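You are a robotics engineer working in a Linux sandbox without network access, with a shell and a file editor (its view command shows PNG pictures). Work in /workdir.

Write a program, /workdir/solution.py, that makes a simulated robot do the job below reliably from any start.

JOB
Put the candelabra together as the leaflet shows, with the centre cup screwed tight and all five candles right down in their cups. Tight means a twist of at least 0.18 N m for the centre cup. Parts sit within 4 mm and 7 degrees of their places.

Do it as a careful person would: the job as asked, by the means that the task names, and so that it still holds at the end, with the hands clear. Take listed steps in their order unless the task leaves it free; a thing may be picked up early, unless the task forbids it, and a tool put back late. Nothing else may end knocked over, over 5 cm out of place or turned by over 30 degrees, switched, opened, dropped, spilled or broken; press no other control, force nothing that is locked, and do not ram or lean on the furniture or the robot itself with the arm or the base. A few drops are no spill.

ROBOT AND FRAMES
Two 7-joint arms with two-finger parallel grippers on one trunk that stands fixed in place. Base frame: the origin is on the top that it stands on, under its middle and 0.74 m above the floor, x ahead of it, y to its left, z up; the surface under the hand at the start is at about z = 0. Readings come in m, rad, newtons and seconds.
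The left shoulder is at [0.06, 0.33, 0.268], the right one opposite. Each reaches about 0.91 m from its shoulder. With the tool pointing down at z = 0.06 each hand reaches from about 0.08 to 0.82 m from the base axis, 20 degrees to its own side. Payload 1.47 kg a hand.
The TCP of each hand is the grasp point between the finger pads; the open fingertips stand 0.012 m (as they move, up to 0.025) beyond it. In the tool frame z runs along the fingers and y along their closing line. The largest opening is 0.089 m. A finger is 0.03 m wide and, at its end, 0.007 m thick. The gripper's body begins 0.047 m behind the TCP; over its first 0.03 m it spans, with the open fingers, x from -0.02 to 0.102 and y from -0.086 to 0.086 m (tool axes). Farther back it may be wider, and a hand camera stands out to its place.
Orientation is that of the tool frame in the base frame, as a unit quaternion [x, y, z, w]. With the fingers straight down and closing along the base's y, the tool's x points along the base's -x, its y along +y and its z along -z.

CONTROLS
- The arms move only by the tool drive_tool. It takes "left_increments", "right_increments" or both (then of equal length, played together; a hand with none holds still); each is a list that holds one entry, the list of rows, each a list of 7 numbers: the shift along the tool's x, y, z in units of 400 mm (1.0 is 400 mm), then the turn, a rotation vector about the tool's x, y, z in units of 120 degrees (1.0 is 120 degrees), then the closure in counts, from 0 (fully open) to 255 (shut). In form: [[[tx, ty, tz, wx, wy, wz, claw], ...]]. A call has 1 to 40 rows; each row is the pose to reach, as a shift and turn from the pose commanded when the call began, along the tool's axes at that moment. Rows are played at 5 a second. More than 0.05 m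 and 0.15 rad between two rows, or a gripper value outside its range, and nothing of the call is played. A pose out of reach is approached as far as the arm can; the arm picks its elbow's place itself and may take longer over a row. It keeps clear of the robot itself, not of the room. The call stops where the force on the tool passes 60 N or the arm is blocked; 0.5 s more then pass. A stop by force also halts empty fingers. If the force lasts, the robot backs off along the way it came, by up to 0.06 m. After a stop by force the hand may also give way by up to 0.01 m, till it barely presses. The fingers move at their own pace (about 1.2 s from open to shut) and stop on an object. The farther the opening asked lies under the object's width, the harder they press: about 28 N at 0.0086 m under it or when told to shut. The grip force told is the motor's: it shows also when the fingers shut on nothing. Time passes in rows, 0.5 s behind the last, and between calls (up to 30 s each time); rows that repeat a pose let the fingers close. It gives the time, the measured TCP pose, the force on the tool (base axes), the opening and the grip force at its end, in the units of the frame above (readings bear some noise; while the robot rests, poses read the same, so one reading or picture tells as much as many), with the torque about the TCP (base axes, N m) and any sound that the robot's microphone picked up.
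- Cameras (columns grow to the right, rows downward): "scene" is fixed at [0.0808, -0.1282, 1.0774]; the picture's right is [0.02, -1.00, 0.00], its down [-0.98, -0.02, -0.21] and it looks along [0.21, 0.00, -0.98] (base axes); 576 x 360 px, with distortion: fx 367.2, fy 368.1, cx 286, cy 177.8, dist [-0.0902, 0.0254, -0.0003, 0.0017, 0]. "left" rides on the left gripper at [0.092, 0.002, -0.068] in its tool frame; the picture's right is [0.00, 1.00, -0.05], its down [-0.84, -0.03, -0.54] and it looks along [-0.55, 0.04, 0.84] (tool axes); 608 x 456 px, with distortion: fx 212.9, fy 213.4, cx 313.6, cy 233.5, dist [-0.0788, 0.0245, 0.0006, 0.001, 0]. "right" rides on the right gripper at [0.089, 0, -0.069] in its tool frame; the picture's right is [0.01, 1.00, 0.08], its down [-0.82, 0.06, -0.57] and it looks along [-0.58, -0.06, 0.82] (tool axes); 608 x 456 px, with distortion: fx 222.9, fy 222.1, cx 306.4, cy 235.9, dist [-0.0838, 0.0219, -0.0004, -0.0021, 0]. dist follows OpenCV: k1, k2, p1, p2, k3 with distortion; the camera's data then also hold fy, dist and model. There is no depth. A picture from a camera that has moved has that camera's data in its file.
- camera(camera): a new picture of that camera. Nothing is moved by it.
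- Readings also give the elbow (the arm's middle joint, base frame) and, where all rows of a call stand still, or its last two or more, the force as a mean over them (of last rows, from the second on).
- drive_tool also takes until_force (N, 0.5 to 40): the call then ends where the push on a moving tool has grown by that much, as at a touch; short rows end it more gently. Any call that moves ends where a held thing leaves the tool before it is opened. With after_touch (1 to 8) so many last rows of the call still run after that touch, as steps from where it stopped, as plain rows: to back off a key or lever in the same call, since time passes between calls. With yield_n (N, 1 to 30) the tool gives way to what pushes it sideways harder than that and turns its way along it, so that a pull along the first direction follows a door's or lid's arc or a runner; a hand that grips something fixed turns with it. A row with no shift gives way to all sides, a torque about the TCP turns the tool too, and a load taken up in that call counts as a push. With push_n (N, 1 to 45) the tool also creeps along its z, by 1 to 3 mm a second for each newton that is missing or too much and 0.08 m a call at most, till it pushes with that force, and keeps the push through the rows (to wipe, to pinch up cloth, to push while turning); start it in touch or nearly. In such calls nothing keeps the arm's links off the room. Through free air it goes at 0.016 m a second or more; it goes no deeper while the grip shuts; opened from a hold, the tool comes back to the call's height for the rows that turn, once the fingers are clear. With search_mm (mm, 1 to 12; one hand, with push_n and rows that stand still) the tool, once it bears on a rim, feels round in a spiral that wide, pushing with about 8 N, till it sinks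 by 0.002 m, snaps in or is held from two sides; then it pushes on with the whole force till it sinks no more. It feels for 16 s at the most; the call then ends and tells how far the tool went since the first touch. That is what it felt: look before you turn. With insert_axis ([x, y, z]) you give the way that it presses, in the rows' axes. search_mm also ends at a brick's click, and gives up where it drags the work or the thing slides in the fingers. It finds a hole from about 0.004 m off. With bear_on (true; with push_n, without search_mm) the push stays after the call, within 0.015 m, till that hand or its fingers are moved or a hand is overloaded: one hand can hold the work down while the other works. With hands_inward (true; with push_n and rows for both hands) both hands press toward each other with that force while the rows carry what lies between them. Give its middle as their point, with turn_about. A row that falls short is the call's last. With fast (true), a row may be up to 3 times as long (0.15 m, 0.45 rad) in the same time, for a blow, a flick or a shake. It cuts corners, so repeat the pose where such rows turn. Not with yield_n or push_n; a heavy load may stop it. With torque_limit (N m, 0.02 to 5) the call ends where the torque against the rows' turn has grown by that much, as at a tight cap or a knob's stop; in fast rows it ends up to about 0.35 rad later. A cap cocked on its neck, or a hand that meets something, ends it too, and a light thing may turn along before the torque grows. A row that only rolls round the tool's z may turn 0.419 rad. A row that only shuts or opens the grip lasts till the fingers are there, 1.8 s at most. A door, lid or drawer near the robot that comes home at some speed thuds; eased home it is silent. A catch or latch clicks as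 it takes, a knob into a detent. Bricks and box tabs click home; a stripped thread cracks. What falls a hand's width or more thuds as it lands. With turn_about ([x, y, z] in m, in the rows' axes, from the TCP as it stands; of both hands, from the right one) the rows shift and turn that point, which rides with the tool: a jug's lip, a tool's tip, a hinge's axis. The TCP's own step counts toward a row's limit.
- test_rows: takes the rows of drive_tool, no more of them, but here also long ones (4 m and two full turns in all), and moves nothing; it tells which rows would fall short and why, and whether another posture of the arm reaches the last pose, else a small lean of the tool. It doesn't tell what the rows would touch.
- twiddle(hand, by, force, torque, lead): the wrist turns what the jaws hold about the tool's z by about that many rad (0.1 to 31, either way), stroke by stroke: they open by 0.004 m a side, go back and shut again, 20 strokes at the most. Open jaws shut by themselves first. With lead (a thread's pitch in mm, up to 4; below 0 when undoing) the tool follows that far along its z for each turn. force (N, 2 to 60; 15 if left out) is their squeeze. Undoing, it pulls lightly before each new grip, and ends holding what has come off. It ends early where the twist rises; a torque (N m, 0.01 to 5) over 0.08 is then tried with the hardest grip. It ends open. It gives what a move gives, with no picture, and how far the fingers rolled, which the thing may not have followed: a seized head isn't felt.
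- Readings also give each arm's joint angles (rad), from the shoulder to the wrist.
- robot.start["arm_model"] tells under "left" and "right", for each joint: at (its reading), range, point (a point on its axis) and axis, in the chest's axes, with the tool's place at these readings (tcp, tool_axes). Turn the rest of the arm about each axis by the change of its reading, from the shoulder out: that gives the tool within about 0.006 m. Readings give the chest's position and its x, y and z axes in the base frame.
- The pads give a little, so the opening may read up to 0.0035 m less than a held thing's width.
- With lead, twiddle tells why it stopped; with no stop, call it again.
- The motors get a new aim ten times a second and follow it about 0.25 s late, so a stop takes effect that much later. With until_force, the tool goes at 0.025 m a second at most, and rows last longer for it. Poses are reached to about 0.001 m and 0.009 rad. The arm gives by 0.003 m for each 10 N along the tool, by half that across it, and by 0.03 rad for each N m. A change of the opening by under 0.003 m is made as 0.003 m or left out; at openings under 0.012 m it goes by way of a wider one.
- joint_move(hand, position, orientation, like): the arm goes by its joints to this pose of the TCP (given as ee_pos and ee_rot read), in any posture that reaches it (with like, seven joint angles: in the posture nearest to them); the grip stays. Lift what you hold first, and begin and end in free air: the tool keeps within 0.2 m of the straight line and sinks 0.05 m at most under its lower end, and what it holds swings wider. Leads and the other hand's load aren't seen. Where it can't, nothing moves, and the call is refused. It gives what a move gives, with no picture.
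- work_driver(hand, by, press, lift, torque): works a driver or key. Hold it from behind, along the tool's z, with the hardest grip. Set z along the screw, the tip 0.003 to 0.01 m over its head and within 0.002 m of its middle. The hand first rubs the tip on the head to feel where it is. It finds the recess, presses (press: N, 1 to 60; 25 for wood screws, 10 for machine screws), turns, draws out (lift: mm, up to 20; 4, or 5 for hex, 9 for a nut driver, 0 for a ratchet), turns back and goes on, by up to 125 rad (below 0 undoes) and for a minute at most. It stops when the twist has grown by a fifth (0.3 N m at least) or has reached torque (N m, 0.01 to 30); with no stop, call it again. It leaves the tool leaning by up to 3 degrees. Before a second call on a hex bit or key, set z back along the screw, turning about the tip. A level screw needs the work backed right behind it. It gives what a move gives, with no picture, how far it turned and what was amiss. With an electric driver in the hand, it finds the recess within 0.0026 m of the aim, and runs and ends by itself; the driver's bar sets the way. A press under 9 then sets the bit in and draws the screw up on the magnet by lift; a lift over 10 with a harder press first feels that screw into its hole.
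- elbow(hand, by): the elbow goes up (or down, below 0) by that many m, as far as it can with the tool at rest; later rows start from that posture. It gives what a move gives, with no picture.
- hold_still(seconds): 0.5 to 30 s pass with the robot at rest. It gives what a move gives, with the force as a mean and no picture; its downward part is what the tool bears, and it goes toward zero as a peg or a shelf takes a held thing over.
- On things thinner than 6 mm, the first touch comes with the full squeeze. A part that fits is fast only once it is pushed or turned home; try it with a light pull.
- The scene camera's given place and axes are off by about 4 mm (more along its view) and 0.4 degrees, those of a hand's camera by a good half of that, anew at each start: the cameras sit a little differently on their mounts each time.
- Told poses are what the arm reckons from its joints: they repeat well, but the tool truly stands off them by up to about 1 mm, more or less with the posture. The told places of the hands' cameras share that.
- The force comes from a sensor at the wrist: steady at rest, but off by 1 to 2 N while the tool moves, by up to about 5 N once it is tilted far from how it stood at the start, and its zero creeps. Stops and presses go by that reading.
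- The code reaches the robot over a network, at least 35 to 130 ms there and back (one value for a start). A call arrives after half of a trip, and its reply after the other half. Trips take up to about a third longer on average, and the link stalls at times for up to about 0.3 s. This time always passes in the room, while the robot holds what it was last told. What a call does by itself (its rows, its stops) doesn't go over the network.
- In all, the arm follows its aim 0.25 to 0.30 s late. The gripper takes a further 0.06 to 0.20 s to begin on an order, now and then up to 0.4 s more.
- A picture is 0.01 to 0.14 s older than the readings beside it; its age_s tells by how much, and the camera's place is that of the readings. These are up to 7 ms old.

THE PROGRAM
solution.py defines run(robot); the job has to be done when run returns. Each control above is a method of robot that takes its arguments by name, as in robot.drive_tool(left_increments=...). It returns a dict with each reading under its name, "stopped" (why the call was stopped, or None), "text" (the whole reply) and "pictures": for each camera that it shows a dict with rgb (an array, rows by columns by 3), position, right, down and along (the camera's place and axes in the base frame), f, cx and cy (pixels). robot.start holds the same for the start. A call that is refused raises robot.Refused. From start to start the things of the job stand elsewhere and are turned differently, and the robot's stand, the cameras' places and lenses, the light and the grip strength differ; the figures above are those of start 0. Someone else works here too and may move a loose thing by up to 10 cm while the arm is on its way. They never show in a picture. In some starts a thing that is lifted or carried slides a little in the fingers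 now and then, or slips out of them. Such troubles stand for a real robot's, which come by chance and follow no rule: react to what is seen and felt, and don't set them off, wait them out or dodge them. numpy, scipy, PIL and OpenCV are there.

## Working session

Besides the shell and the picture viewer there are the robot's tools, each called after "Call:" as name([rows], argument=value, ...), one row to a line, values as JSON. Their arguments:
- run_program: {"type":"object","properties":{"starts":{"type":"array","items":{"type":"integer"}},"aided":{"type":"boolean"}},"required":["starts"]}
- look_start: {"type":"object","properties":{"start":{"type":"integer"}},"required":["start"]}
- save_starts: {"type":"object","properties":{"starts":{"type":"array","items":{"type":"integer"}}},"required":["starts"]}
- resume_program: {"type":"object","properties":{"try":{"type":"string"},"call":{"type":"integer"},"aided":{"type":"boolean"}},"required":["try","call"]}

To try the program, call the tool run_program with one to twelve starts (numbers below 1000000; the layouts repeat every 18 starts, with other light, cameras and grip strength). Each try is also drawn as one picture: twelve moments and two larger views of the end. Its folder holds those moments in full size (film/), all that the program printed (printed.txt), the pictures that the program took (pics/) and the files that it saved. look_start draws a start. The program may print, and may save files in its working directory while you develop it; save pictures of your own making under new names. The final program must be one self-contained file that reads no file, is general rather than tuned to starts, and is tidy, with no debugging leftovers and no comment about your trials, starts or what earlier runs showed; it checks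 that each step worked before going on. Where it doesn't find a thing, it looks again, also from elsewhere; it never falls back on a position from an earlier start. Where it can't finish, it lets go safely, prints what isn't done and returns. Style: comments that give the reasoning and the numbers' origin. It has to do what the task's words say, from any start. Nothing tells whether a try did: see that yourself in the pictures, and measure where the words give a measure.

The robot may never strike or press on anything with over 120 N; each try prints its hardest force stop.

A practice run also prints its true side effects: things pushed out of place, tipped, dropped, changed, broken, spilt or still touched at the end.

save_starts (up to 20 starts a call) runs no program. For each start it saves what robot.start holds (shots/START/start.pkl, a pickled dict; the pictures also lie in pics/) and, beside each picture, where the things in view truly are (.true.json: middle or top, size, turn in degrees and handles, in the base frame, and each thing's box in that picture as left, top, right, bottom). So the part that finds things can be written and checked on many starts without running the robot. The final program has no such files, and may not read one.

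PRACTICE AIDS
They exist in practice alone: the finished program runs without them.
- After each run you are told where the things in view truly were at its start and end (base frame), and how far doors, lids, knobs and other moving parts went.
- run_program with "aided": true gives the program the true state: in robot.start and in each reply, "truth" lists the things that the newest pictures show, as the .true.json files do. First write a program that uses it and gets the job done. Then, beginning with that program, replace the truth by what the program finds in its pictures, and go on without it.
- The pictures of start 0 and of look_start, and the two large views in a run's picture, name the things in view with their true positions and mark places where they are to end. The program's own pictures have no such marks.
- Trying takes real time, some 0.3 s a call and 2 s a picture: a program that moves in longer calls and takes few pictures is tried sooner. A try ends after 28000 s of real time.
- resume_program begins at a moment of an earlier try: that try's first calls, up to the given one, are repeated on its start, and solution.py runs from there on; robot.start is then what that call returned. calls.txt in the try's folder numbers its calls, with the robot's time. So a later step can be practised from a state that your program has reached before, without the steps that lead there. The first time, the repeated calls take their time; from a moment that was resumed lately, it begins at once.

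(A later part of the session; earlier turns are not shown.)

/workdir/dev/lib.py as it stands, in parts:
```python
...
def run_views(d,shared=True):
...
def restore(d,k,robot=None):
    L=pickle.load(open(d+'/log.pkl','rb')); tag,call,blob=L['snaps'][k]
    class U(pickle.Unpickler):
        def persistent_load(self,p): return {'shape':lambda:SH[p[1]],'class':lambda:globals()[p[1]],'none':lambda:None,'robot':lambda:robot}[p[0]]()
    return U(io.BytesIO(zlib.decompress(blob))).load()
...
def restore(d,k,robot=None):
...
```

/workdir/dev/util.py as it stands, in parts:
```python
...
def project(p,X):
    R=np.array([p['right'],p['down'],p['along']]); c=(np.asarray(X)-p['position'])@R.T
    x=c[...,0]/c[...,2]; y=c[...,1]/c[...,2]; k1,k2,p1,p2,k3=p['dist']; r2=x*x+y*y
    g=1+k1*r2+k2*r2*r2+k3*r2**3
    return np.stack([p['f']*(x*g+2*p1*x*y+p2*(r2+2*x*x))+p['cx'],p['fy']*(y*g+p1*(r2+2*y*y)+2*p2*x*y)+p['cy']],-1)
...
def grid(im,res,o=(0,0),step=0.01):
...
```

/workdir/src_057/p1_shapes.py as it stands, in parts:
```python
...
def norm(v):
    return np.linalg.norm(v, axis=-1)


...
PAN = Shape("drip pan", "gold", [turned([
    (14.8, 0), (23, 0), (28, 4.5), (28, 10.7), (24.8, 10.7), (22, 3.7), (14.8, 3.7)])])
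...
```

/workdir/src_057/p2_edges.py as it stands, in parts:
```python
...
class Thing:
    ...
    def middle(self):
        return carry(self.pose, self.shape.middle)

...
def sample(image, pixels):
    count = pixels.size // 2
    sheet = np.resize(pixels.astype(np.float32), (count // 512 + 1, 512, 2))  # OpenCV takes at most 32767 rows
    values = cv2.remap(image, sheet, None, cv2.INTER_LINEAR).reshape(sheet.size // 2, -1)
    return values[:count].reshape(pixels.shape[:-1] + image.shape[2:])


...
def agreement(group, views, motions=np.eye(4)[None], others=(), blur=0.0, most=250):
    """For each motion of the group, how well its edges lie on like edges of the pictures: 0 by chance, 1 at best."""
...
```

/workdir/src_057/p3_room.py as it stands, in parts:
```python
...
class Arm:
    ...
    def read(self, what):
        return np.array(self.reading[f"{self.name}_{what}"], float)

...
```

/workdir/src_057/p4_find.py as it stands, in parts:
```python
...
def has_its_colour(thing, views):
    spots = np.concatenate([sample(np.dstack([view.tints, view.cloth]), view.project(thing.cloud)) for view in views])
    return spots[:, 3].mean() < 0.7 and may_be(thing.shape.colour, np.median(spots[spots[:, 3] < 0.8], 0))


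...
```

```bash
cd /workdir && cat dev/lib.py; ls runs/057_start1044 | head -40; cat src/p2_edges.py
```

```text
import sys,glob,pickle,time,os
sys.path.insert(0,'/workdir/dev')
from util import load,sheet,grid
for f in sorted(glob.glob('/workdir/src/p*.py')): exec(compile(open(f).read(),f,'exec'))
np.set_printoptions(suppress=True,precision=2,linewidth=200)
BY={'long branch':LONG,'short branch':SHORT,'spacer bead':BEAD,'drip pan':PAN,'red candle':CANDLE,'centre cup':CUP,'candelabra foot':FOOT}
def view_of(f,mounts):
    p,d=load(f); c=d['cam']; s=d['state']; m=mounts.setdefault(c,Mount())
    if c=='scene': v=View(p,m)
    else:
        T=shift(s[c+'_ee_pos']); T[:3,:3]=Rotation.from_quat(s[c+'_ee_rot']).as_matrix()
        v=View(p,m,T,s[c+'_opening'])
    v.truth=d['reply'].get('truth'); v.cam=c; return v
def truth_things(tr):
    out=[]
    for t in tr:
        if t['name'] in BY:
            s=BY[t['name']]; out.append(Thing(s,shift([*t['centre'][:2],t['foot_top_z'][0]])@turn(Z,t['yaw']*DEG)))
    return out
def overlay(v,group,others=(),size=600,pad=1.25,dots=True,gain=1.0):
    pts,tg=v.outline(group,others)
    if len(pts)==0: return np.zeros((size,size,3),np.uint8)
    uv=v.project(pts); c=(uv.min(0)+uv.max(0))/2; k=size/(pad*np.ptp(uv,axis=0).max()+4)
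    M=np.array([[k,0,size/2-k*c[0]],[0,k,size/2-k*c[1]]])
    im=cv2.warpAffine(v.rgb,M,(size,size),flags=cv2.INTER_CUBIC)
    im=(255*(im/255.)**(0.75)).astype(np.uint8)
    if dots:
        for q in (uv-c)*k+size/2: cv2.circle(im,(int(q[0]*16),int(q[1]*16)),20,(0,255,255),-1,cv2.LINE_AA,4)
    return im
class FakeRobot:
    def __init__(s,start): s.start=start
    def camera(s,camera): return s.start
def start_of(i): return pickle.load(open(f'/workdir/shots/{i}/start.pkl','rb'))
SH={s.name:s for s in BY.values()}
def run_views(d,shared=True):
    L=pickle.load(open(d+'/log.pkl','rb')); fs=[f for f in sorted(glob.glob(d+'/pics/*.png'),key=lambda f:int(os.path.basename(f).split('_')[0])) if '/000_' not in f and 'scene' not in f]
    fs=fs[-len(L['views']):]
    assert len(fs)==len(L['views']),(len(fs),len(L['views']))
    M={'left':Mount(),'right':Mount()}; V=[]
    for k,(f,e) in enumerate(zip(fs,L['views'])):
        m=M[e['cam']]
        if not shared: m=Mount(); m.error=e['mount']
        v=View(dict(e['pic'],rgb=cv2.imread(f)[:,:,::-1]),m,e['tool'],e['opening']); v.truth=e['truth']; v.cam=e['cam']; v.entry=e; v.index=k; V.append(v)
    return V,M,L
RUNS=[f'/workdir/runs/013_start{i}' for i in range(18,27)]+[f'/workdir/runs/014_start{i}' for i in range(27,36)]
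def all_truth(V):
    out=[]
    for v in V:
        for t in v.truth or []:
            if not any(t['name']==o['name'] and norm(np.array(t['centre'])-o['centre'])<0.005 for o in out): out.append(t)
    return out
def true_level(tr): return [t['foot_top_z'][0] for t in tr if t['name']=='candelabra foot'][0]

import io,zlib
def restore(d,k,robot=None):
    L=pickle.load(open(d+'/log.pkl','rb')); tag,call,blob=L['snaps'][k]
    class U(pickle.Unpickler):
        def persistent_load(self,p): return {'shape':lambda:SH[p[1]],'class':lambda:globals()[p[1]],'none':lambda:None,'robot':lambda:robot}[p[0]]()
    return U(io.BytesIO(zlib.decompress(blob))).load()
def put(arm,pose,q=None):
    q=arm.solve(pose[None])[0][0] if q is None else q
    arm.reading=dict(arm.reading); arm.reading[arm.name+'_ee_pos']=place(pose); arm.reading[arm.name+'_ee_rot']=Rotation.from_matrix(pose[:3,:3]).as_quat(); arm.reading[arm.name+'_joint angles']=q; arm.aim=pose
    if arm.held: arm.held.pose=pose@arm.grip
def map_image(job,k=4):
    H=job.table.heights.reshape(len(job.table.xs),-1)
    ins=(job.table.inset(job.table.cells)>0).reshape(H.shape)
    im=cv2.applyColorMap((H/0.28*255).astype(np.uint8),cv2.COLORMAP_JET); im[~ins]//=3
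    im=cv2.resize(im[::-1,::-1],None,fx=k,fy=k,interpolation=0)
    px=lambda p:(int((job.table.ys[-1]-p[1])/0.01*k+k/2),int((job.table.xs[-1]-p[0])/0.01*k+k/2))
    for t in job.things:
        for p in t.cloud: cv2.circle(im,px(p),1,{'red':(0,0,255),'gold':(0,200,255),'silver':(200,200,200)}[t.shape.colour],-1)
    for a in job.arms:
        for b in a.balls(a.read('joint angles')[None])[0]: cv2.circle(im,px(b),int(b[3]*100*k),(255,255,255),1)
    return im
SL=[0, 12, -12, 22, -22, 32, -32, 41, -41, 52, 62, -62, 90, -90]
def tilt(p): return np.arccos(p[2,2].clip(-1,1))/DEG
def say(r,shape):
    i=(GRASPS[shape]+BY_SOCKET.get(shape,[])).index(r.grasp)
    return '%s hold %d slant %d cost %.2f from %s/%.0f to %s/%.0f %s'%(r.arm.name,i//14,SL[i%14],r.cost,place(r.start),tilt(r.start),place(r.goal) if r.goal is not None else '',tilt(r.goal) if r.goal is not None else 0,r.kind or '')
def snaps(d): return [(k,s[0]) for k,s in enumerate(pickle.load(open(d+'/log.pkl','rb'))['snaps'])]
_restore=restore
def restore(d,k,robot=None):
    job,x=_restore(d,k,robot)
    t=job.table
    if not hasattr(t,'shoulders'):
        t.shoulders=np.array([a.shoulder for a in job.arms]); t.bases=(t.shoulders+spun(.11*X,Z,8)).reshape(-1,3)
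        bare = ndimage.binary_opening((t.heights == 0).reshape(len(t.xs), -1), np.ones((4, 4)))
        t.edges=ConvexHull(np.vstack([t.cells[bare.ravel()], t.bases])[:, :2]).equations
    if not hasattr(t,'leaflet'): t.place_leaflet()
    for a in job.arms:
        if not hasattr(a,'tried'): a.tried=[]
    return job,x

def slant(g): return round(np.arctan2(g.tool[2,0],-g.tool[2,2])/DEG)
def say(r,shape=None):
    return '%s slant %d cost %.2f from %s/%.0f to %s/%.0f %s'%(r.arm.name,slant(r.grasp),r.cost,place(r.start),tilt(r.start),place(r.goal) if r.goal is not None else '',tilt(r.goal) if r.goal is not None else 0,r.kind or '')
calls.txt
film
film.png
log.pkl
pics
printed.txt
solution.py


# ---------------------------------------------------------------------------
# The hand, as boxes in the tool frame
# ---------------------------------------------------------------------------

WIDEST = 0.0888


def fingertip(opening):
    """How far the fingertips stand beyond the TCP: they swing on 55 mm links."""
    return np.sqrt(0.055 ** 2 - (opening / 2 - 0.009) ** 2) - 0.0297


def hand_boxes(opening):
    """Low and high corners; the first six boxes are the fingers."""
    half, tip = opening / 2, fingertip(opening)
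    finger = np.array([[(-0.016, half, tip - 0.036), (0.016, half + 0.012, tip)],
                       [(-0.016, half - 0.003, tip - 0.05), (0.016, half + 0.024, tip - 0.036)],
                       [(-0.016, half - 0.003, -0.09), (0.016, half + 0.04, tip - 0.05)]])
    body = [[(-0.029, -0.052, -0.15), (0.029, 0.052, -0.047)],
            [(-0.04, -0.045, -0.29), (0.04, 0.045, -0.14)],  # wrist
            [(0.07, -0.016, -0.1), (0.112, 0.016, -0.06)],  # camera
            [(0.03, -0.006, -0.13), (0.08, 0.006, -0.085)],  # its bracket
            [(-0.055, -0.016, -0.12), (-0.03, 0.016, -0.084)]]  # the box on the hand's back
    return np.concatenate([finger, np.sort(finger * (1, -1, 1), axis=1), body])


# ---------------------------------------------------------------------------
# Pictures, and fitting the shapes to their edges. Polished metal takes any
# colour from its surroundings, so places are measured by edges alone.
# ---------------------------------------------------------------------------

class Thing:
    def __init__(self, shape, pose):
        self.shape, self.pose = shape, pose

    @property
    def middle(self):
        return carry(self.pose, self.shape.middle)

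    @property
    def cloud(self):
        return carry(self.pose, self.shape.cloud)


class Mount:
    """How a camera truly sits against its told pose."""

    def __init__(self):
        self.error = np.eye(4)


def sample(image, pixels):
    count = pixels.size // 2
    sheet = np.resize(pixels.astype(np.float32), (count // 512 + 1, 512, 2))  # OpenCV takes at most 32767 rows
    values = cv2.remap(image, sheet, None, cv2.INTER_LINEAR).reshape(sheet.size // 2, -1)
    return values[:count].reshape(pixels.shape[:-1] + image.shape[2:])


class View:
    def __init__(self, picture, mount, tool=None, opening=WIDEST):
        self.rgb = np.ascontiguousarray(picture["rgb"], np.uint8)
        self.mount, self.tool, self.opening = mount, tool, opening
        self.told = shift(picture["position"])
        axes = np.transpose([picture["right"], picture["down"], picture["along"]])
        self.told[:3, :3] = Rotation.from_matrix(axes).as_matrix()
        self.focal = np.array([picture["f"], picture.get("fy", picture["f"])])
        self.centre = np.array([picture["cx"], picture["cy"]])
        self.dist = np.array(picture.get("dist", np.zeros(5)), float)
        self.size = np.array(self.rgb.shape[1::-1])
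        self.focus, self.scope = np.zeros(3), np.inf
        self.load = None  # the thing that the hand held when it took the picture

    def near(self, point, reach):
        """The same picture, in which only the edges near a point count."""
        view = copy.copy(self)
        view.focus, view.scope = point, reach
        return view

    def carried(self, tool):
        """The same picture as if taken with the hand at that pose, which holds true for what is in the hand."""
        view = copy.copy(self)
        view.tool, view.told = tool, tool @ inv(self.tool) @ self.told
        return view

    @property
    def pose(self):
        return self.told @ self.mount.error

    @property
    def eye(self):
        return place(self.pose)

    def project(self, points):
        return self.pixels(carry(inv(self.pose), points))

    def pixels(self, local):
        x, y = np.moveaxis(local[..., :2] / local[..., 2:].clip(1e-3, None), -1, 0)
        k1, k2, p1, p2, k3 = self.dist
        # Beyond the picture's corner the lens formula would fold back.
        rr = np.minimum(x * x + y * y, 1.5 * ((self.centre / self.focal) ** 2).sum())
        bulge = 1 + rr * (k1 + rr * (k2 + rr * k3)) + 2 * (p1 * y + p2 * x).clip(-0.1, 0.1)
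        return np.stack([x * bulge + p2 * rr, y * bulge + p1 * rr], -1) * self.focal + self.centre

    def slopes(self, points):
        """Pixels that each point moves for a metre along x, y and z."""
        return (self.project(points[:, None] + 1e-5 * np.eye(3)) - self.project(points)[:, None]) / 1e-5

    def frames(self, pixels, margin=4):
        return ((pixels > margin) & (pixels < self.size - 1 - margin)).all(-1)

    def shows(self, points):
        """Which points are in a hand's picture and not behind its fingers."""
        boxes, back = hand_boxes(self.opening)[:7, :, None], inv(self.tool)
        enter, leave = cross_box(carry(back, points), carry(back, self.eye), boxes[:, 0] - MM, boxes[:, 1] + MM)
        return self.frames(self.project(points)) & (enter >= leave).all(0)

    def outline(self, group, others=()):
        """Points and tangents of those edges of a group of things that this camera can see."""
        found = []
        for thing in group:
            shape = thing.shape
            sight = unit(carry(inv(thing.pose), self.eye) - shape.points)[:, None]
            facing = (shape.normals * sight).sum(-1)
            # Silver shows a line, too, where what it mirrors changes from the cloth to the room.
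            rising = (2 * facing[..., None] * shape.normals - sight) @ thing.pose[2, :3] > -0.15
            tone = (facing > 0) * (1 + rising * (shape.colour == "silver"))
            shown = (tone[:, 0] != tone[:, 1]) | (shape.crease & (tone[:, 0] > 0))
            # Sight lines start a cell off the surface, else the part would hide its own edges.
            proud = shape.points[shown] + 1.2 * MM * unit(shape.normals[shown].sum(1))
            found.append((carry(thing.pose, shape.points[shown]), shape.tangents[shown] @ thing.pose[:3, :3].T,
                          carry(thing.pose, proud)))
        points, tangents, proud = map(np.concatenate, zip(*found))
        seen = self.shows(points) & (norm(points - self.focus) < self.scope)
        for thing in {*group, *others, self.load} - {None}:
            back = inv(thing.pose)
            seen[seen] = ~thing.shape.blocks(carry(back, proud[seen]), carry(back, self.eye))
        return points[seen], tangents[seen]

    def across(self, points, tangents):
        """Unit normals of edges in the picture."""
        return unit((self.slopes(points) * tangents[..., None]).sum(1))[:, ::-1] * (1, -1)

    @cached_property
    def grain(self):
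        """Per pixel the doubled angle of the edge there as a vector: of length 1 on a clear edge, 0 on cloth."""
        image = cv2.GaussianBlur(np.log(self.rgb.astype(np.float32) + 25), (0, 0), 0.7)
        gx, gy = (cv2.Sobel(image, -1, *order, scale=1 / 8) for order in ((1, 0), (0, 1)))
        power = (gx * gx + gy * gy).sum(2)
        noise = 8 * np.median(power) + 2e-4
        return np.dstack([(gx * gx - gy * gy).sum(2), 2 * (gx * gy).sum(2)]) / (power + noise)[..., None]

    @cached_property
    def tints(self):
        """Per pixel the logs of red over green, of green over blue, and of green."""
        red, green, blue = np.moveaxis(np.log(cv2.GaussianBlur(self.rgb.astype(np.float32), (0, 0), 1.2) + 4), 2, 0)
        return np.dstack([red - green, green - blue, green])

    @cached_property
    def cloth(self):
        """Where the picture shows bare cloth: wide, smooth, and green against the rest of this picture."""
        redness, yellowness, brightness = np.moveaxis(self.tints, 2, 0)
        smooth = norm(cv2.GaussianBlur(self.grain, (0, 0), 1)) < 0.3
        greenest = np.percentile(redness[smooth], 10)
        sure = smooth & (redness < greenest + 0.05)
        # Sheen greys the cloth, hence the loose bound; a greenish wall is brighter or yellower.
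        like = (smooth & (redness < greenest / 2 + 0.1) & (brightness < np.median(brightness[sure]) + 0.6)
                & (yellowness < np.median(yellowness[sure]) + 0.2))
        patches = ndimage.label(ndimage.binary_opening(like, np.ones((3, 3))))[0]
        return (np.bincount(patches.ravel())[patches] > like.size / 100) & (patches > 0)

    def find_edges(self, pixels, normals, reach):
        """The likeliest edge within reach pixels along each normal, and its weight."""
        steps = span(reach + 1.5, 0.5)
        along = normals[:, None, ::-1] * (1, -1)
        image = cv2.GaussianBlur(self.rgb.astype(np.float32), (0, 0), 0.6)
        probes = pixels[:, None] + steps[:, None] * normals[:, None]
        line = sum(sample(image, probes + side * along) for side in (-1, 0, 1)) / 3
        rise = norm(line[:, 2:] - line[:, :-2])
        before, here, after = rise[:, :-2], rise[:, 1:-1], rise[:, 2:]
        offsets = steps[2:-2] + 0.25 * (before - after) / np.minimum(before - 2 * here + after, -1e-6)
        contrast = here / (norm(line[:, 2:-2]) + 40)
        strength = (here >= before) * (here >= after) * contrast ** 2 / (contrast ** 2 + 0.05 ** 2)
        best = np.arange(len(pixels)), (strength * contrast ** 0.3 * np.exp(-(offsets / reach) ** 2)).argmax(1)
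        return pixels + offsets[best].clip(-reach - 1, reach + 1)[:, None] * normals, strength[best]


def agreement(group, views, motions=np.eye(4)[None], others=(), blur=0.0, most=250):
    """For each motion of the group, how well its edges lie on like edges of the pictures: 0 by chance, 1 at best."""
    total, count = np.zeros(len(motions)), np.zeros(len(motions))
    for view in views:
        points, tangents = view.outline(group, others)
        stride = len(points) // most + 1
        points, tangents = points[::stride], tangents[::stride]
        if len(points) < 10:
            continue
        moved = carry(motions, points)
        pixels = view.project(moved)
        tx, ty = np.moveaxis(unit(view.project(carry(motions, points + 1e-4 * tangents)) - pixels), -1, 0)
        grain = sample(cv2.GaussianBlur(view.grain, (0, 0), blur) if blur else view.grain, pixels)
        total += (grain[..., 0] * (ty * ty - tx * tx) - grain[..., 1] * 2 * tx * ty).sum(1)
        count += len(points)
    return total / np.maximum(count, 30)


def refine(group, views, slack, others=(), frame=None, mount=None, reaches=(4, 2.5, 1.5, 1.5)):
    """Move a group rigidly onto the pictures' edges by robust least squares.

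    slack is how far it may be off: three shifts and three turns in the given frame (by default upright,
    at its middle). With a mount, that camera's error is solved for as well.
    """
    frame = shift(group[0].middle) if frame is None else frame
    slack = np.r_[slack, np.array([3 * MM] * 3 + [0.3 * DEG] * 3) * bool(mount)] + 1e-9
    moved = np.zeros(12)
    for reach in reaches:
        rows, gaps, weights = [], [], []
        for view in views:
            points, tangents = view.outline(group, others)
            if len(points) == 0:
                continue
            pixels, normals = view.project(points), view.across(points, tangents)
            edges, weight = view.find_edges(pixels, normals, reach)
            pull = (view.slopes(points) * normals[:, None]).sum(-1)
            twists = [np.hstack([pull @ f[:3, :3], np.cross(points - place(f), pull) @ f[:3, :3]])
                      for f in (frame, view.pose)]
            rows.append(np.hstack([twists[0], -twists[1] * (view.mount is mount)]) * slack)
            gaps.append(((edges - pixels) * normals).sum(1))
            weights.append(weight)
        if not rows:
            return
        rows, gaps, weights = map(np.concatenate, (rows, gaps, weights))
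        step = np.zeros(12)
        for scale in (0.8, 0.5, 0.35, 0.35):
            weighted = rows.T * weights / (1 + ((gaps - rows @ step) / (scale * reach)) ** 2)
            step = np.linalg.solve(weighted @ rows + np.eye(12), weighted @ gaps - moved)
        moved += step
        step = step * slack
        motion = frame @ shift(step[:3]) @ turn(step[3:6]) @ inv(frame)
        frame = shift(carry(motion, place(frame)) - place(frame)) @ frame
        for thing in group:
            thing.pose = motion @ thing.pose
        if mount:
            mount.error = mount.error @ shift(step[6:9]) @ turn(step[9:])
```

```bash
cd /workdir && cat > /tmp/a.py <<'E'
exec(open('dev/lib.py').read())
d='runs/057_start1044'
V,M,L=run_views(d,shared=False)
job,x=restore(d,19)
pans=[t for t in job.things if t.shape is PAN]
p=min(pans,key=lambda t:norm(t.middle[:2]-(.25,-.17)))
print(p.middle)
ims=[]
for k in (96,97,98,114,115,116,123,124):
    v=V[k]
    spots=sample(np.dstack([v.tints,v.cloth]),v.project(p.cloud))
    print(k,v.cam,'cloth',spots[:,3].mean(),'median',np.median(spots[spots[:,3]<.8],0),has_its_colour(p,[v]),agreement([p],[v],others=job.things))
    ims.append(cv2.resize(v.rgb,(456,342)))
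cv2.imwrite('view/a.png',grid(ims,4)[:,:,::-1])
E
python3 /tmp/a.py; grep -n "def grid" -A8 dev/util.py
```

```text
[ 0.25 -0.17  0.01]
96 left cloth 0.0 median [0.2  0.2  4.43 0.  ] False [0.85]
97 left cloth 0.0 median [0.2  0.2  4.37 0.  ] False [0.85]
98 left cloth 0.0 median [0.23 0.23 4.39 0.  ] False [0.86]
114 left cloth 0.0 median [0.19 0.19 4.46 0.  ] False [0.89]
115 right cloth 0.0 median [0.33 0.66 4.48 0.  ] True [0.93]
116 right cloth 0.0 median [0.33 0.65 4.51 0.  ] True [0.95]
123 left cloth 0.0 median [0.2  0.2  4.34 0.  ] False [0.86]
124 left cloth 0.0 median [0.2  0.19 4.4  0.  ] False [0.88]
21:def grid(im,res,o=(0,0),step=0.01):
22-    im=im.copy(); h,w=im.shape[:2]
23-    for k in range(-30,31):
24-        x=int(round(w/2+k*step/res)); y=int(round(h/2+k*step/res))
25-        cv2.line(im,(x,0),(x,8),(255,255,0),1); cv2.line(im,(0,y),(8,y),(255,255,0),1)
26-        cv2.putText(im,str(int(round((o[1]-k*step)*1000))),(10,y+4),0,0.4,(255,255,0))
27-        cv2.putText(im,str(int(round((o[0]+k*step)*1000))),(x-6,22),0,0.4,(255,255,0))
28-        for j in range(-30,31): cv2.circle(im,(x,int(round(h/2+j*step/res))),1,(0,255,255),-1)
29-    return imTraceback (most recent call last):
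  File "/tmp/a.py", line 14, in <module>
    cv2.imwrite('view/a.png',grid(ims,4)[:,:,::-1])
                             ~~~~^^^^^^^
  File "/workdir/dev/util.py", line 22, in grid
    im=im.copy(); h,w=im.shape[:2]
                      ^^^^^^^^
AttributeError: 'list' object has no attribute 'shape'
```

```bash
cd /workdir && cat src/p3_room.py
```

```text
# ---------------------------------------------------------------------------
# The table and what stands on it
# ---------------------------------------------------------------------------

class Table:
    """Wherever a camera has seen cloth, the sight line is free. All else counts as taken."""

    CELL = 0.01
    LEAFLET = np.array([0.193, 0.42, 0.265])  # the depth, width and height of this A3 card, which leans back
    TALLEST = 0.28  # nothing on the table is taller than the leaflet
    BASE = 0.11  # the radius of the arms' bases, which stand on it and may hide its corners

    def __init__(self, shoulders):
        self.level = -0.005  # midway in the range that the robot's stand allows, till it is felt
        self.shoulders = np.array(shoulders)
        self.xs, self.ys = 0.35 + span(0.75, self.CELL), span(1.0, self.CELL)  # all that the arms reach
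        self.cells = lattice(self.xs, self.ys, [0.0])
        self.heights = np.full(len(self.cells), self.TALLEST)
        self.edges, self.leaflet = None, np.empty((0, 3))

    def carve(self, view):
        for height in np.arange(0, self.TALLEST - 0.01, 0.02):
            open_cells = np.flatnonzero(self.heights > height)
            pixels = view.project(self.cells[open_cells] + (self.level + height) * Z)
            framed = view.frames(pixels)
            column, row = pixels[framed].round().astype(int).T
            self.heights[open_cells[framed][view.cloth[row, column] > 0]] = height
        bare = ndimage.binary_opening((self.heights == 0).reshape(len(self.xs), -1), np.ones((4, 4)))
        corners = np.vstack([self.cells[bare.ravel()], *(self.shoulders + spun(self.BASE * X, Z, 8))])
        self.edges = ConvexHull(corners[:, :2]).equations

    def place_leaflet(self):
        """Sight lines pass under the leaflet and would carve off its top, so place it by its lower edge."""
        taken = np.float32(self.heights > 0).reshape(len(self.xs), -1)
        steps, turns, scores = span(0.27, self.CELL), turn(Z, span(80 * DEG, 2 * DEG)), []
        for x, y, _ in carry(inv(turns), lattice(steps, steps, [0])).transpose(0, 2, 1):
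            # A strip behind that edge is hidden; before it and past both its ends there is cloth.
            past, strip = abs(y) - self.LEAFLET[1] / 2, (0 <= x) & (x < 0.06)
            hidden, before, ends = (mask / mask.sum() for mask in (
                strip & (past < 0), (-0.04 < x) & (x < 0) & (past < 0), strip & (0 <= past) & (past < 0.04)))
            scores.append(cv2.filter2D(taken, -1, (3 * hidden - 2 * before - ends).reshape(len(steps), -1)).ravel())
        best, cell = divmod(np.argmax(scores), len(self.cells))
        up, along = lattice(np.linspace(0.3, 1, 24), np.linspace(-0.55, 0.55, 46)).T  # its upper part, a little wider
        self.leaflet = carry(shift(self.cells[cell]) @ turns[best], np.c_[up, along, up] * self.LEAFLET)

    def inset(self, points):
        """How far points lie within the table's outline. Any side may be a wall, but for those behind the robot."""
        beyond = points[..., :2] @ self.edges[:, :2].T + self.edges[:, 2]
        return -np.where((self.edges[:, 0] < -0.3) & (points[..., 2:3] > self.TALLEST), -1, beyond).max(-1)

    def height_at(self, point):
        return self.heights[norm((self.cells - point)[:, :2]).argmin()]

    def claim(self, thing):
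        """Take a recognised part off the map; from now on its own shape stands for it."""
        # A standing candle has its block, 24 mm high, for up to 45 mm round it.
        in_block = thing.shape is CANDLE and thing.pose[2, 2] > 0.9
        close = np.flatnonzero(norm((self.cells - thing.middle)[:, :2]) < 0.2)
        close = close[cKDTree(thing.cloud[:, :2]).query(self.cells[close, :2])[0] < (0.045 if in_block else 0.025)]
        self.heights[close] = np.minimum(self.heights[close], 0.024 * in_block)

    def clutter(self):
        """Surface points of all that the map holds."""
        heights = self.heights * (self.inset(self.cells) > 0)
        lowest = ndimage.minimum_filter(heights.reshape(len(self.xs), -1), 3).ravel()
        layers = [self.cells[(lowest < z) & (z < heights)] + z * Z for z in np.arange(0.01, self.TALLEST, 0.02)]
        tops = (self.cells + heights[:, None] * Z)[heights > 0]
        return np.concatenate([*layers, tops, self.leaflet]) + self.level * Z


# ---------------------------------------------------------------------------
# The arms
# ---------------------------------------------------------------------------

HANDS = ("left", "right")
DOWN = turn(Y, np.pi)
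ROW_SHIFT, ROW_TURN = 0.02, 0.1  # an easy pace, at 5 rows a second


class Trouble(Exception):
    """A step did not work out."""


class NoWay(Trouble):
    """A move was not made, so nothing has been disturbed."""


class Hopeless(Exception):
    """Trying again is of no use."""


def pinch(gap, margin):
    """A cost that is 0 with the margin kept and 1 at touch."""
    return (1 - gap / margin).clip(0, None) ** 2


TOO_RISKY = 1.25  # a little over 1, since the hand and the map are modelled on the large side


def box_gap(points, boxes):
    """Each point's distance from the nearest box; below zero inside."""
    beyond = np.maximum(boxes[:, None, 0] - points, points - boxes[:, None, 1])
    return (norm(beyond.clip(0, None)) + beyond.max(-1).clip(None, 0)).min(0)


def straight(start, goal, step):
    """Poses a row apart, from start (left out) to goal."""
    move = inv(start) @ goal
    rows = int(max(norm(place(move)) / step, norm(rotvec(move)) / ROW_TURN)) + 1
    shares = np.arange(1, rows + 1) / rows
    return start @ shift(shares[:, None] * place(move)) @ turn(rotvec(move), shares)


def legs(a, b, step):
    """Joint angles from a (left out) to b; the last joint has a short lever and may go thrice as far."""
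    return np.linspace(a, b, int(np.ceil((abs(b - a) / (1, 1, 1, 1, 1, 1, 3)).max() / step)) + 1)[1:]


class Arm:
    def __init__(self, robot, name):
        self.robot, self.name, self.reading = robot, name, robot.start
        model, chest = robot.start["arm_model"][name], shift(robot.start["chest position"])
        chest[:3, :3] = np.transpose(robot.start["chest axes"])
        self.rest, self.range = np.array(model["at"]), np.array(model["range"])
        self.pivots, self.axes = carry(chest, np.array(model["point"])), unit(np.array(model["axis"]) @ chest[:3, :3].T)
        self.rest_tool = shift(model["tcp"])
        self.rest_tool[:3, :3] = np.transpose(model["tool_axes"])
        self.rest_tool = chest @ self.rest_tool
        self.shoulder = self.pivots[0]
        self.mount = Mount()
        self.aim, self.claw = self.pose, 0
        # The thing in the hand, the grasp chosen, its true pose in the tool frame, and the opening on taking it.
        self.held, self.grasp, self.grip, self.width = None, None, None, 0.0
        self.tried = []  # tool poses that it has gone for in the present step
        self.first_view = self.look()
        self.eye = carry(inv(self.pose), self.first_view.eye)

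    def read(self, what):
        return np.array(self.reading[f"{self.name}_{what}"], float)

    @property
    def pose(self):
        return shift(self.read("ee_pos")) @ turn(Rotation.from_quat(self.read("ee_rot")).as_rotvec())

    @property
    def opening(self):
        return float(self.read("opening"))

    def look(self):
        picture = self.robot.camera(camera=self.name)["pictures"][self.name]
        return View(picture, self.mount, self.pose, self.opening)

    def chain(self, angles):
        """Tool poses, joint pivots and joint axes for rows of joint angles."""
        pose, pivots, axes = shift(0 * angles[:, :3]), [], []
        for pivot, axis, angle in zip(self.pivots, self.axes, (angles - self.rest).T):
            pivots.append(pose[:, :3, :3] @ pivot + place(pose))
            axes.append(pose[:, :3, :3] @ axis)
            pose = pose @ about(pivot, turn(axis, angle))
        return pose @ self.rest_tool, np.stack(pivots, 1), np.stack(axes, 1)

    def solve(self, poses):
        """Joint angles for tool poses with the elbow up (third joint at 0), and by how much they miss."""
        bearing = heading(place(poses) - 0.25 * poses[:, :3, 2] - self.shoulder)
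        side = np.sign(self.axes[0, 2])  # the arms mirror each other
        angles = np.tile([0, 0, 0, 1.2, 0, 1.2, 0.0], (len(poses), 1))
        angles[:, 0] = side * bearing
        angles[:, 6] = side * (bearing - heading(poses[:, :3, 1]) - np.pi / 2)
        for _ in range(14):
            tool, pivots, axes = self.chain(angles)
            error = np.hstack([place(poses) - place(tool), 0.3 * rotvec(poses @ inv(tool))])
            jacobian = np.dstack([np.cross(axes, place(tool)[:, None] - pivots), 0.3 * axes])
            jacobian[:, 2] = 0
            damped = jacobian.swapaxes(1, 2) @ jacobian + 1e-4 * np.eye(6)
            step = (jacobian @ np.linalg.solve(damped, error[..., None]))[..., 0]
            angles += step / np.maximum(1, abs(step).max(1, keepdims=True) / 0.4)
        return wrap(angles), norm(error)

    def balls(self, angles):
        """The arm as spheres (x, y, z, radius): upper arm and elbow, forearm and wrist, hand, camera."""
        tool, pivots, _ = self.chain(angles)
        shoulder, elbow, wrist, flange = pivots[:, 0], pivots[:, 3], pivots[:, 5], pivots[:, 6]
        eye = tool[:, :3, :3] @ self.eye + place(tool)
        spheres = [(a + share * (b - a), radius) for a, b, sizes in (
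            (shoulder, elbow, {0: 0.11, 0.35: 0.08, 0.7: 0.09, 1: 0.11}),
            (elbow, wrist, {0.25: 0.08, 0.5: 0.06, 0.75: 0.06, 1: 0.07}),
            (flange, place(tool), {-0.6: 0.06, 0: 0.06, 0.5: 0.08, 0.9: 0.05})) for share, radius in sizes.items()]
        return np.stack([np.c_[centre, np.full(len(angles), radius)] for centre, radius in spheres + [(eye, 0.035)]], 1)

    def note(self, reading, aim=None):
        """Take in a reply, and check that the load is still in the hand."""
        self.reading = reading
        # Rows count from the commanded pose, which the motors follow in steps of 1 mm and 0.5 degrees.
        # Keeping track of it avoids adding up these roundings.
        self.aim = self.pose if aim is None or self.miss(aim) > 4 * MM else aim
        if self.held:
            self.held.pose = self.pose @ self.grip
            if self.opening < self.width - 3 * MM:
                lost, self.held = self.held, None
                raise Trouble(f"the {lost.shape.name} slipped out of the {self.name} hand")
        return reading["stopped"]

    def order(self, control, aim=None, **arguments):
        """Have the robot move this arm. Tells why it stopped early, or None."""
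        try:
            return self.note(control(**arguments), aim)
        except self.robot.Refused as refusal:
            raise NoWay(f"the {self.name} arm refused a move: {refusal}") from refusal

    def miss(self, goal):
        return apart(self.pose, goal)

    def rows(self, poses):
        moves = inv(self.aim) @ poses
        rows = np.c_[place(moves) / 0.4, rotvec(moves) / (120 * DEG), np.full(len(moves), self.claw)]
        return {f"{self.name}_increments": [rows.tolist()]}

    def reaches(self, poses):
        """Ask the robot, which knows its own shape better than the spheres tell it."""
        return "fall short" not in self.robot.test_rows(**self.rows(poses))["text"]

    def drive(self, poses, **options):
        return self.order(self.robot.drive_tool, poses[-1], **self.rows(poses), **options)

    def move(self, *goals):
        rows = [[*straight(start, goal, ROW_SHIFT), goal] for start, goal in zip((self.aim, *goals), goals)]
        if self.drive(np.concatenate(rows)) or self.miss(goals[-1]) > 0.01:
            raise Trouble(f"the {self.name} hand was held up")

    def feel(self, goal, force, step=4 * MM):
        """Move toward a pose till the push has grown by so many newtons. Tells whether it did."""
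        start, way = self.aim, place(goal) - place(self.aim)
        if not self.drive(straight(start, goal, max(step, norm(way) / 39)), until_force=force):
            return False
        self.aim = shift(unit(way) * (unit(way) @ (place(self.pose) - place(goal)))) @ goal
        return True

    def press(self, force, seconds, wring=0.0, **options):
        """Push the load down along its axis, following whatever gives way. Turn it by wring and back, in 0.8 s each."""
        rolls = turn(Z, wring * np.sin(np.arange(1, round(5 * seconds) + 1) * np.pi / 8) ** 2)
        load = self.grip if self.held else DOWN
        self.drive(self.aim @ load @ rolls @ inv(load), push_n=force, insert_axis=(-load[:3, 2]).tolist(), **options)
        self.aim = self.pose

    def tug(self):
        """Pull at the load, by hardly more than the arm gives. Tells how much the hand bore."""
        start = self.aim
        self.move(shift(4 * MM * Z) @ start)
        borne = -self.read("ft_force")[2]
        self.move(start)
        return borne

    def swing(self, goal, angles):
        stop = self.order(self.robot.joint_move, goal, hand=self.name, position=place(goal).tolist(),
                          orientation=Rotation.from_matrix(goal[:3, :3]).as_quat().tolist(), like=angles.tolist())
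        if stop:
            raise Trouble(f"the {self.name} arm did not get there: {stop}")

    def open_to(self, opening):
        self.claw = int(np.clip(255 * (1 - opening / WIDEST), 0, 255))
        self.drive(np.array([self.aim] * 2))


class Planner:
    """Moves the arms clear of the table, the things on it and each other."""

    def __init__(self, robot):
        self.robot, self.arms = robot, [Arm(robot, name) for name in HANDS]
        self.table, self.things = Table([arm.shoulder for arm in self.arms]), []
        fixed = [View(picture, Mount()) for name, picture in robot.start["pictures"].items() if name not in HANDS]
        for view in fixed + [arm.first_view for arm in self.arms]:
            self.table.carve(view)

    def other(self, arm):
        return self.arms[arm is self.arms[0]]

    def obstacles(self, skip=()):
        return np.concatenate([self.table.clutter()] + [thing.cloud for thing in self.things if thing not in skip])

    def judge(self, arm, openings, points, alone=False, berth=0.0):
        """A function that gives the risk of tool poses: 0 is easy, from 1 on something touches or is out of reach.

        points are the obstacles on the table; within berth of them the hand counts as touching, at any of the openings.
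        alone leaves out the hand's load and the other arm, which will make room.
        """
        bodies = [(np.eye(4), hand_boxes(opening)) for opening in np.atleast_1d(openings)]
        if arm.held and not alone:
            bodies.append((arm.grip, np.array([[arm.held.shape.low, arm.held.shape.high]])))
        corners = np.concatenate([carry(frame, lattice(*box.T)) for frame, boxes in bodies for box in boxes])
        tree = cKDTree(points)
        # The camera pole at the origin and the arms' columns are higher than the table's map.
        balls = [(0, 0, z, 0.05) for z in np.arange(0.05, 0.9, 0.05)]
        balls += [(*a.shoulder[:2], z, 0.065) for a in self.arms for z in np.arange(0.05, 0.3, 0.05)]
        rival = self.other(arm).balls(self.other(arm).read("joint angles")[None])[0]
        balls = np.vstack([balls, rival[:1] if alone else rival])

        def gap(pose, spots):
            return np.min([box_gap(carry(inv(pose @ frame), spots), boxes) for frame, boxes in bodies], axis=0)

        def risk(poses, angles=None):
            angles, miss = arm.solve(poses) if angles is None else (angles, np.zeros(len(poses)))
            spare = np.minimum(angles - arm.range[:, 0], arm.range[:, 1] - angles)
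            links, outer = arm.balls(angles)[:, 2:9], carry(poses, corners)
            centres, radii = links[:, 2:, :3], links[:, 2:, 3]  # of the forearm and wrist
            cost = norm(np.transpose([
                np.minimum(miss / MM, 10),
                pinch(spare, 0.45).sum(1),  # near a joint's end the elbow swings out
                pinch(2 - angles[:, 0], 0.3),  # from behind the camera pole there is hardly a way back
                pinch(2.75 - angles[:, 3], 0.4) + pinch(angles[:, 3] - 0.5, 0.4),  # the elbow folded up, or straight
                pinch(angles[:, 5] - 0.1, 0.4),  # a straight wrist is singular
                pinch(2.2 - abs(angles[:, 4]), 0.7),
                pinch((norm(centres[:, :, None] - balls[:, :3]) - radii[..., None] - balls[:, 3]).min((1, 2)), 0.03),
                pinch((tree.query(centres, distance_upper_bound=0.15)[0] - radii).min(1), 0.03),
                pinch((self.table.inset(links) - links[..., 3]).min(1) + 0.02, 0.04),
                pinch(self.table.inset(outer).min(1) + 0.01, 0.04),
                pinch(outer[..., 2].min(1) - self.table.level, 1.5 * MM),
                pinch(carry(poses, arm.eye[None])[:, 0, 2] - 0.02 - self.table.level, 0.015)]))
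            for index in np.flatnonzero(cost < 5):
                pose = poses[index]
                near = points[((points > outer[index].min(0) - 0.03) & (points < outer[index].max(0) + 0.03)).all(1)]
                cost[index] = norm([cost[index], pinch(gap(pose, near).min(initial=1) - berth, 0.02),
                                    pinch((gap(pose, balls[:, :3]) - balls[:, 3]).min(), 0.03)])
            return cost

        return risk

    def routes(self, arm, goal):
        """Ways to a goal as lists of joint angles, the plainest and lowest first."""
        ends = np.array([arm.pose, goal])
        now, ((_, end), (_, short)) = arm.read("joint angles"), arm.solve(ends)
        floors = [0] + [z for z in (0.17, 0.23, 0.29, 0.35, 0.42) if z > ends[:, 2, 3].min()]
        # A detour rolls the hand at one spot of the way only, drawn in toward the shoulder and away from walls.
        for detour, floor in itertools.product([None, *lattice((0.5, 0, 1), (0, 0.1, 0.2))], floors):
            lifts = (floor - ends[:, 2, 3]).clip(0, None)
            corners, miss = arm.solve(shift(lifts[:, None] * Z) @ ends)
            a, b = np.where(lifts[:, None] > 0, corners, [now, end])
            route, misses = [now, a, b, end], [short, *miss[lifts > 0]]
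            if detour is not None:
                spot = arm.chain((a + detour[0] * (b - a))[None])[0]
                via, miss = arm.solve(shift(detour[1] * unit((arm.shoulder - place(spot)) * (1, 1, 0))) @ spot)
                route[2:2] = np.r_[via[0, :6], a[6]], np.r_[via[0, :6], b[6]]
                misses.append(miss[0])
            if max(misses) < MM:
                yield route

    def travel(self, arm, goal, yielding=False):
        """Long moves go by the joints: along rows the arm would swing its elbow out as the hand turns."""
        if not yielding:
            self.make_room(arm, goal)
        points, best, least = self.obstacles([arm.held]), None, np.inf
        if self.judge(arm, arm.opening, points)(goal[None])[0] > TOO_RISKY:
            raise NoWay(f"no room for the {arm.name} hand")
        risk = self.judge(arm, arm.opening, points, berth=5 * MM)  # the joints don't keep quite in step
        for route in self.routes(arm, goal):
            angles = np.concatenate([route[:1]] + [legs(a, b, 0.04) for a, b in zip(route, route[1:])])
            risks = risk(arm.chain(angles)[0], angles)
            # A tight start or goal is no fault of the way; what counts is a risk that rises in between.
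            rises = risks - np.maximum(np.minimum.accumulate(risks), np.minimum.accumulate(risks[::-1])[::-1])
            cost = (rises ** 3).sum()
            if rises.max() < 0.95 and cost < least - 0.01:
                best, least = route, cost
            if least < 0.01:
                break
        if best is None:
            raise NoWay(f"no free way for the {arm.name} hand")
        for angles in np.concatenate([legs(a, b, 1.0) for a, b in zip(best, best[1:])])[:-1]:
            arm.swing(arm.chain(angles[None])[0][0], angles)
        arm.swing(goal, best[-1])

    def make_room(self, arm, goal):
        """Take the other arm away from this one's way to a goal."""
        ways = [np.linspace(*arm.solve(shift(rise * Z) @ np.array([arm.pose, goal]))[0], 6) for rise in (0, 0.15)]
        self.park(self.other(arm), arm.balls(np.concatenate(ways)).reshape(-1, 4))

    def park(self, arm, busy):
        """If an arm is near these spheres, draw it in, high up by its shoulder."""
        def crowding(angles):
            balls = arm.balls(angles)[:, 2:, None]
            return pinch((norm(balls[..., :3] - busy[:, :3]) - balls[..., 3] - busy[:, 3]).min((1, 2)), 0.25)

        now = crowding(arm.read("joint angles")[None])[0]
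        if now < 0.3:
            return
        outward = np.sign(arm.shoulder[1]) * np.arange(-40, 121, 20) * DEG  # never behind the camera pole
        bearing, radius, height, roll = lattice(outward, (0.23, 0.32), (0.34, 0.48, 0.62), span(1.6, 1.6)).T
        spots = (shift(arm.shoulder * (1, 1, 0)) @ turn(Z, bearing) @ shift(np.c_[radius, 0 * radius, height])
                 @ turn(Z, np.pi + roll) @ DOWN)
        crowded, risk = crowding(arm.solve(spots)[0]), self.judge(arm, arm.opening, self.obstacles())(spots)
        cost = crowded + risk + 0.3 * height + 0.1 * arm.miss(spots)
        for index in np.argsort(cost)[:12]:
            if risk[index] < 0.7 and crowded[index] < 0.8 * now:
                with contextlib.suppress(NoWay):
                    self.travel(arm, spots[index], yielding=True)
                    return

    def look_at(self, point, distance, arms=None, bearing=None):
        """A picture of a point from above, by the hand that gets there best; None if neither does.

        With a bearing the camera stands 25 degrees off the vertical to that side.
        """
        yaw, lean, slant = lattice(np.arange(12) * 30 * DEG, (0, 20 * DEG), (15 * DEG, 25 * DEG, 35 * DEG)).T
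        # The fingers hide what lies more than 40 degrees from the tool's axis.
        rays = np.c_[-np.sin(slant), 0 * slant, np.cos(slant)]
        poses = shift(point) @ turn(Z, yaw) @ turn(Y, lean) @ DOWN
        sight = -(poses[:, :3, :3] @ rays[..., None])[..., 0]
        wanted = Z if bearing is None else (turn(Z, bearing) @ turn(Y, 25 * DEG))[:3, 2]
        options = []
        for arm in arms or [arm for arm in self.arms if not arm.held]:
            spots = poses @ shift(-distance * rays - arm.eye)
            # Nothing may come between the fingers, as they are set for the next grasp right there.
            risk = self.judge(arm, (0, WIDEST / 2, WIDEST), self.obstacles(), alone=True, berth=0.01)(spots)
            cost = risk + 0.5 * norm(sight - wanted) + 0.2 * abs(slant - 25 * DEG) + 0.2 * arm.miss(spots)
            options += [(cost[i], arm, spots[i]) for i in np.argsort(cost)[:2] if risk[i] < 0.7]
        for _, arm, spot in sorted(options, key=lambda option: option[0]):
            with contextlib.suppress(NoWay):
                self.travel(arm, spot)
                if arm.claw:
                    arm.open_to(WIDEST)
                view = arm.look()
                self.table.carve(view)
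                return view
        return None
```

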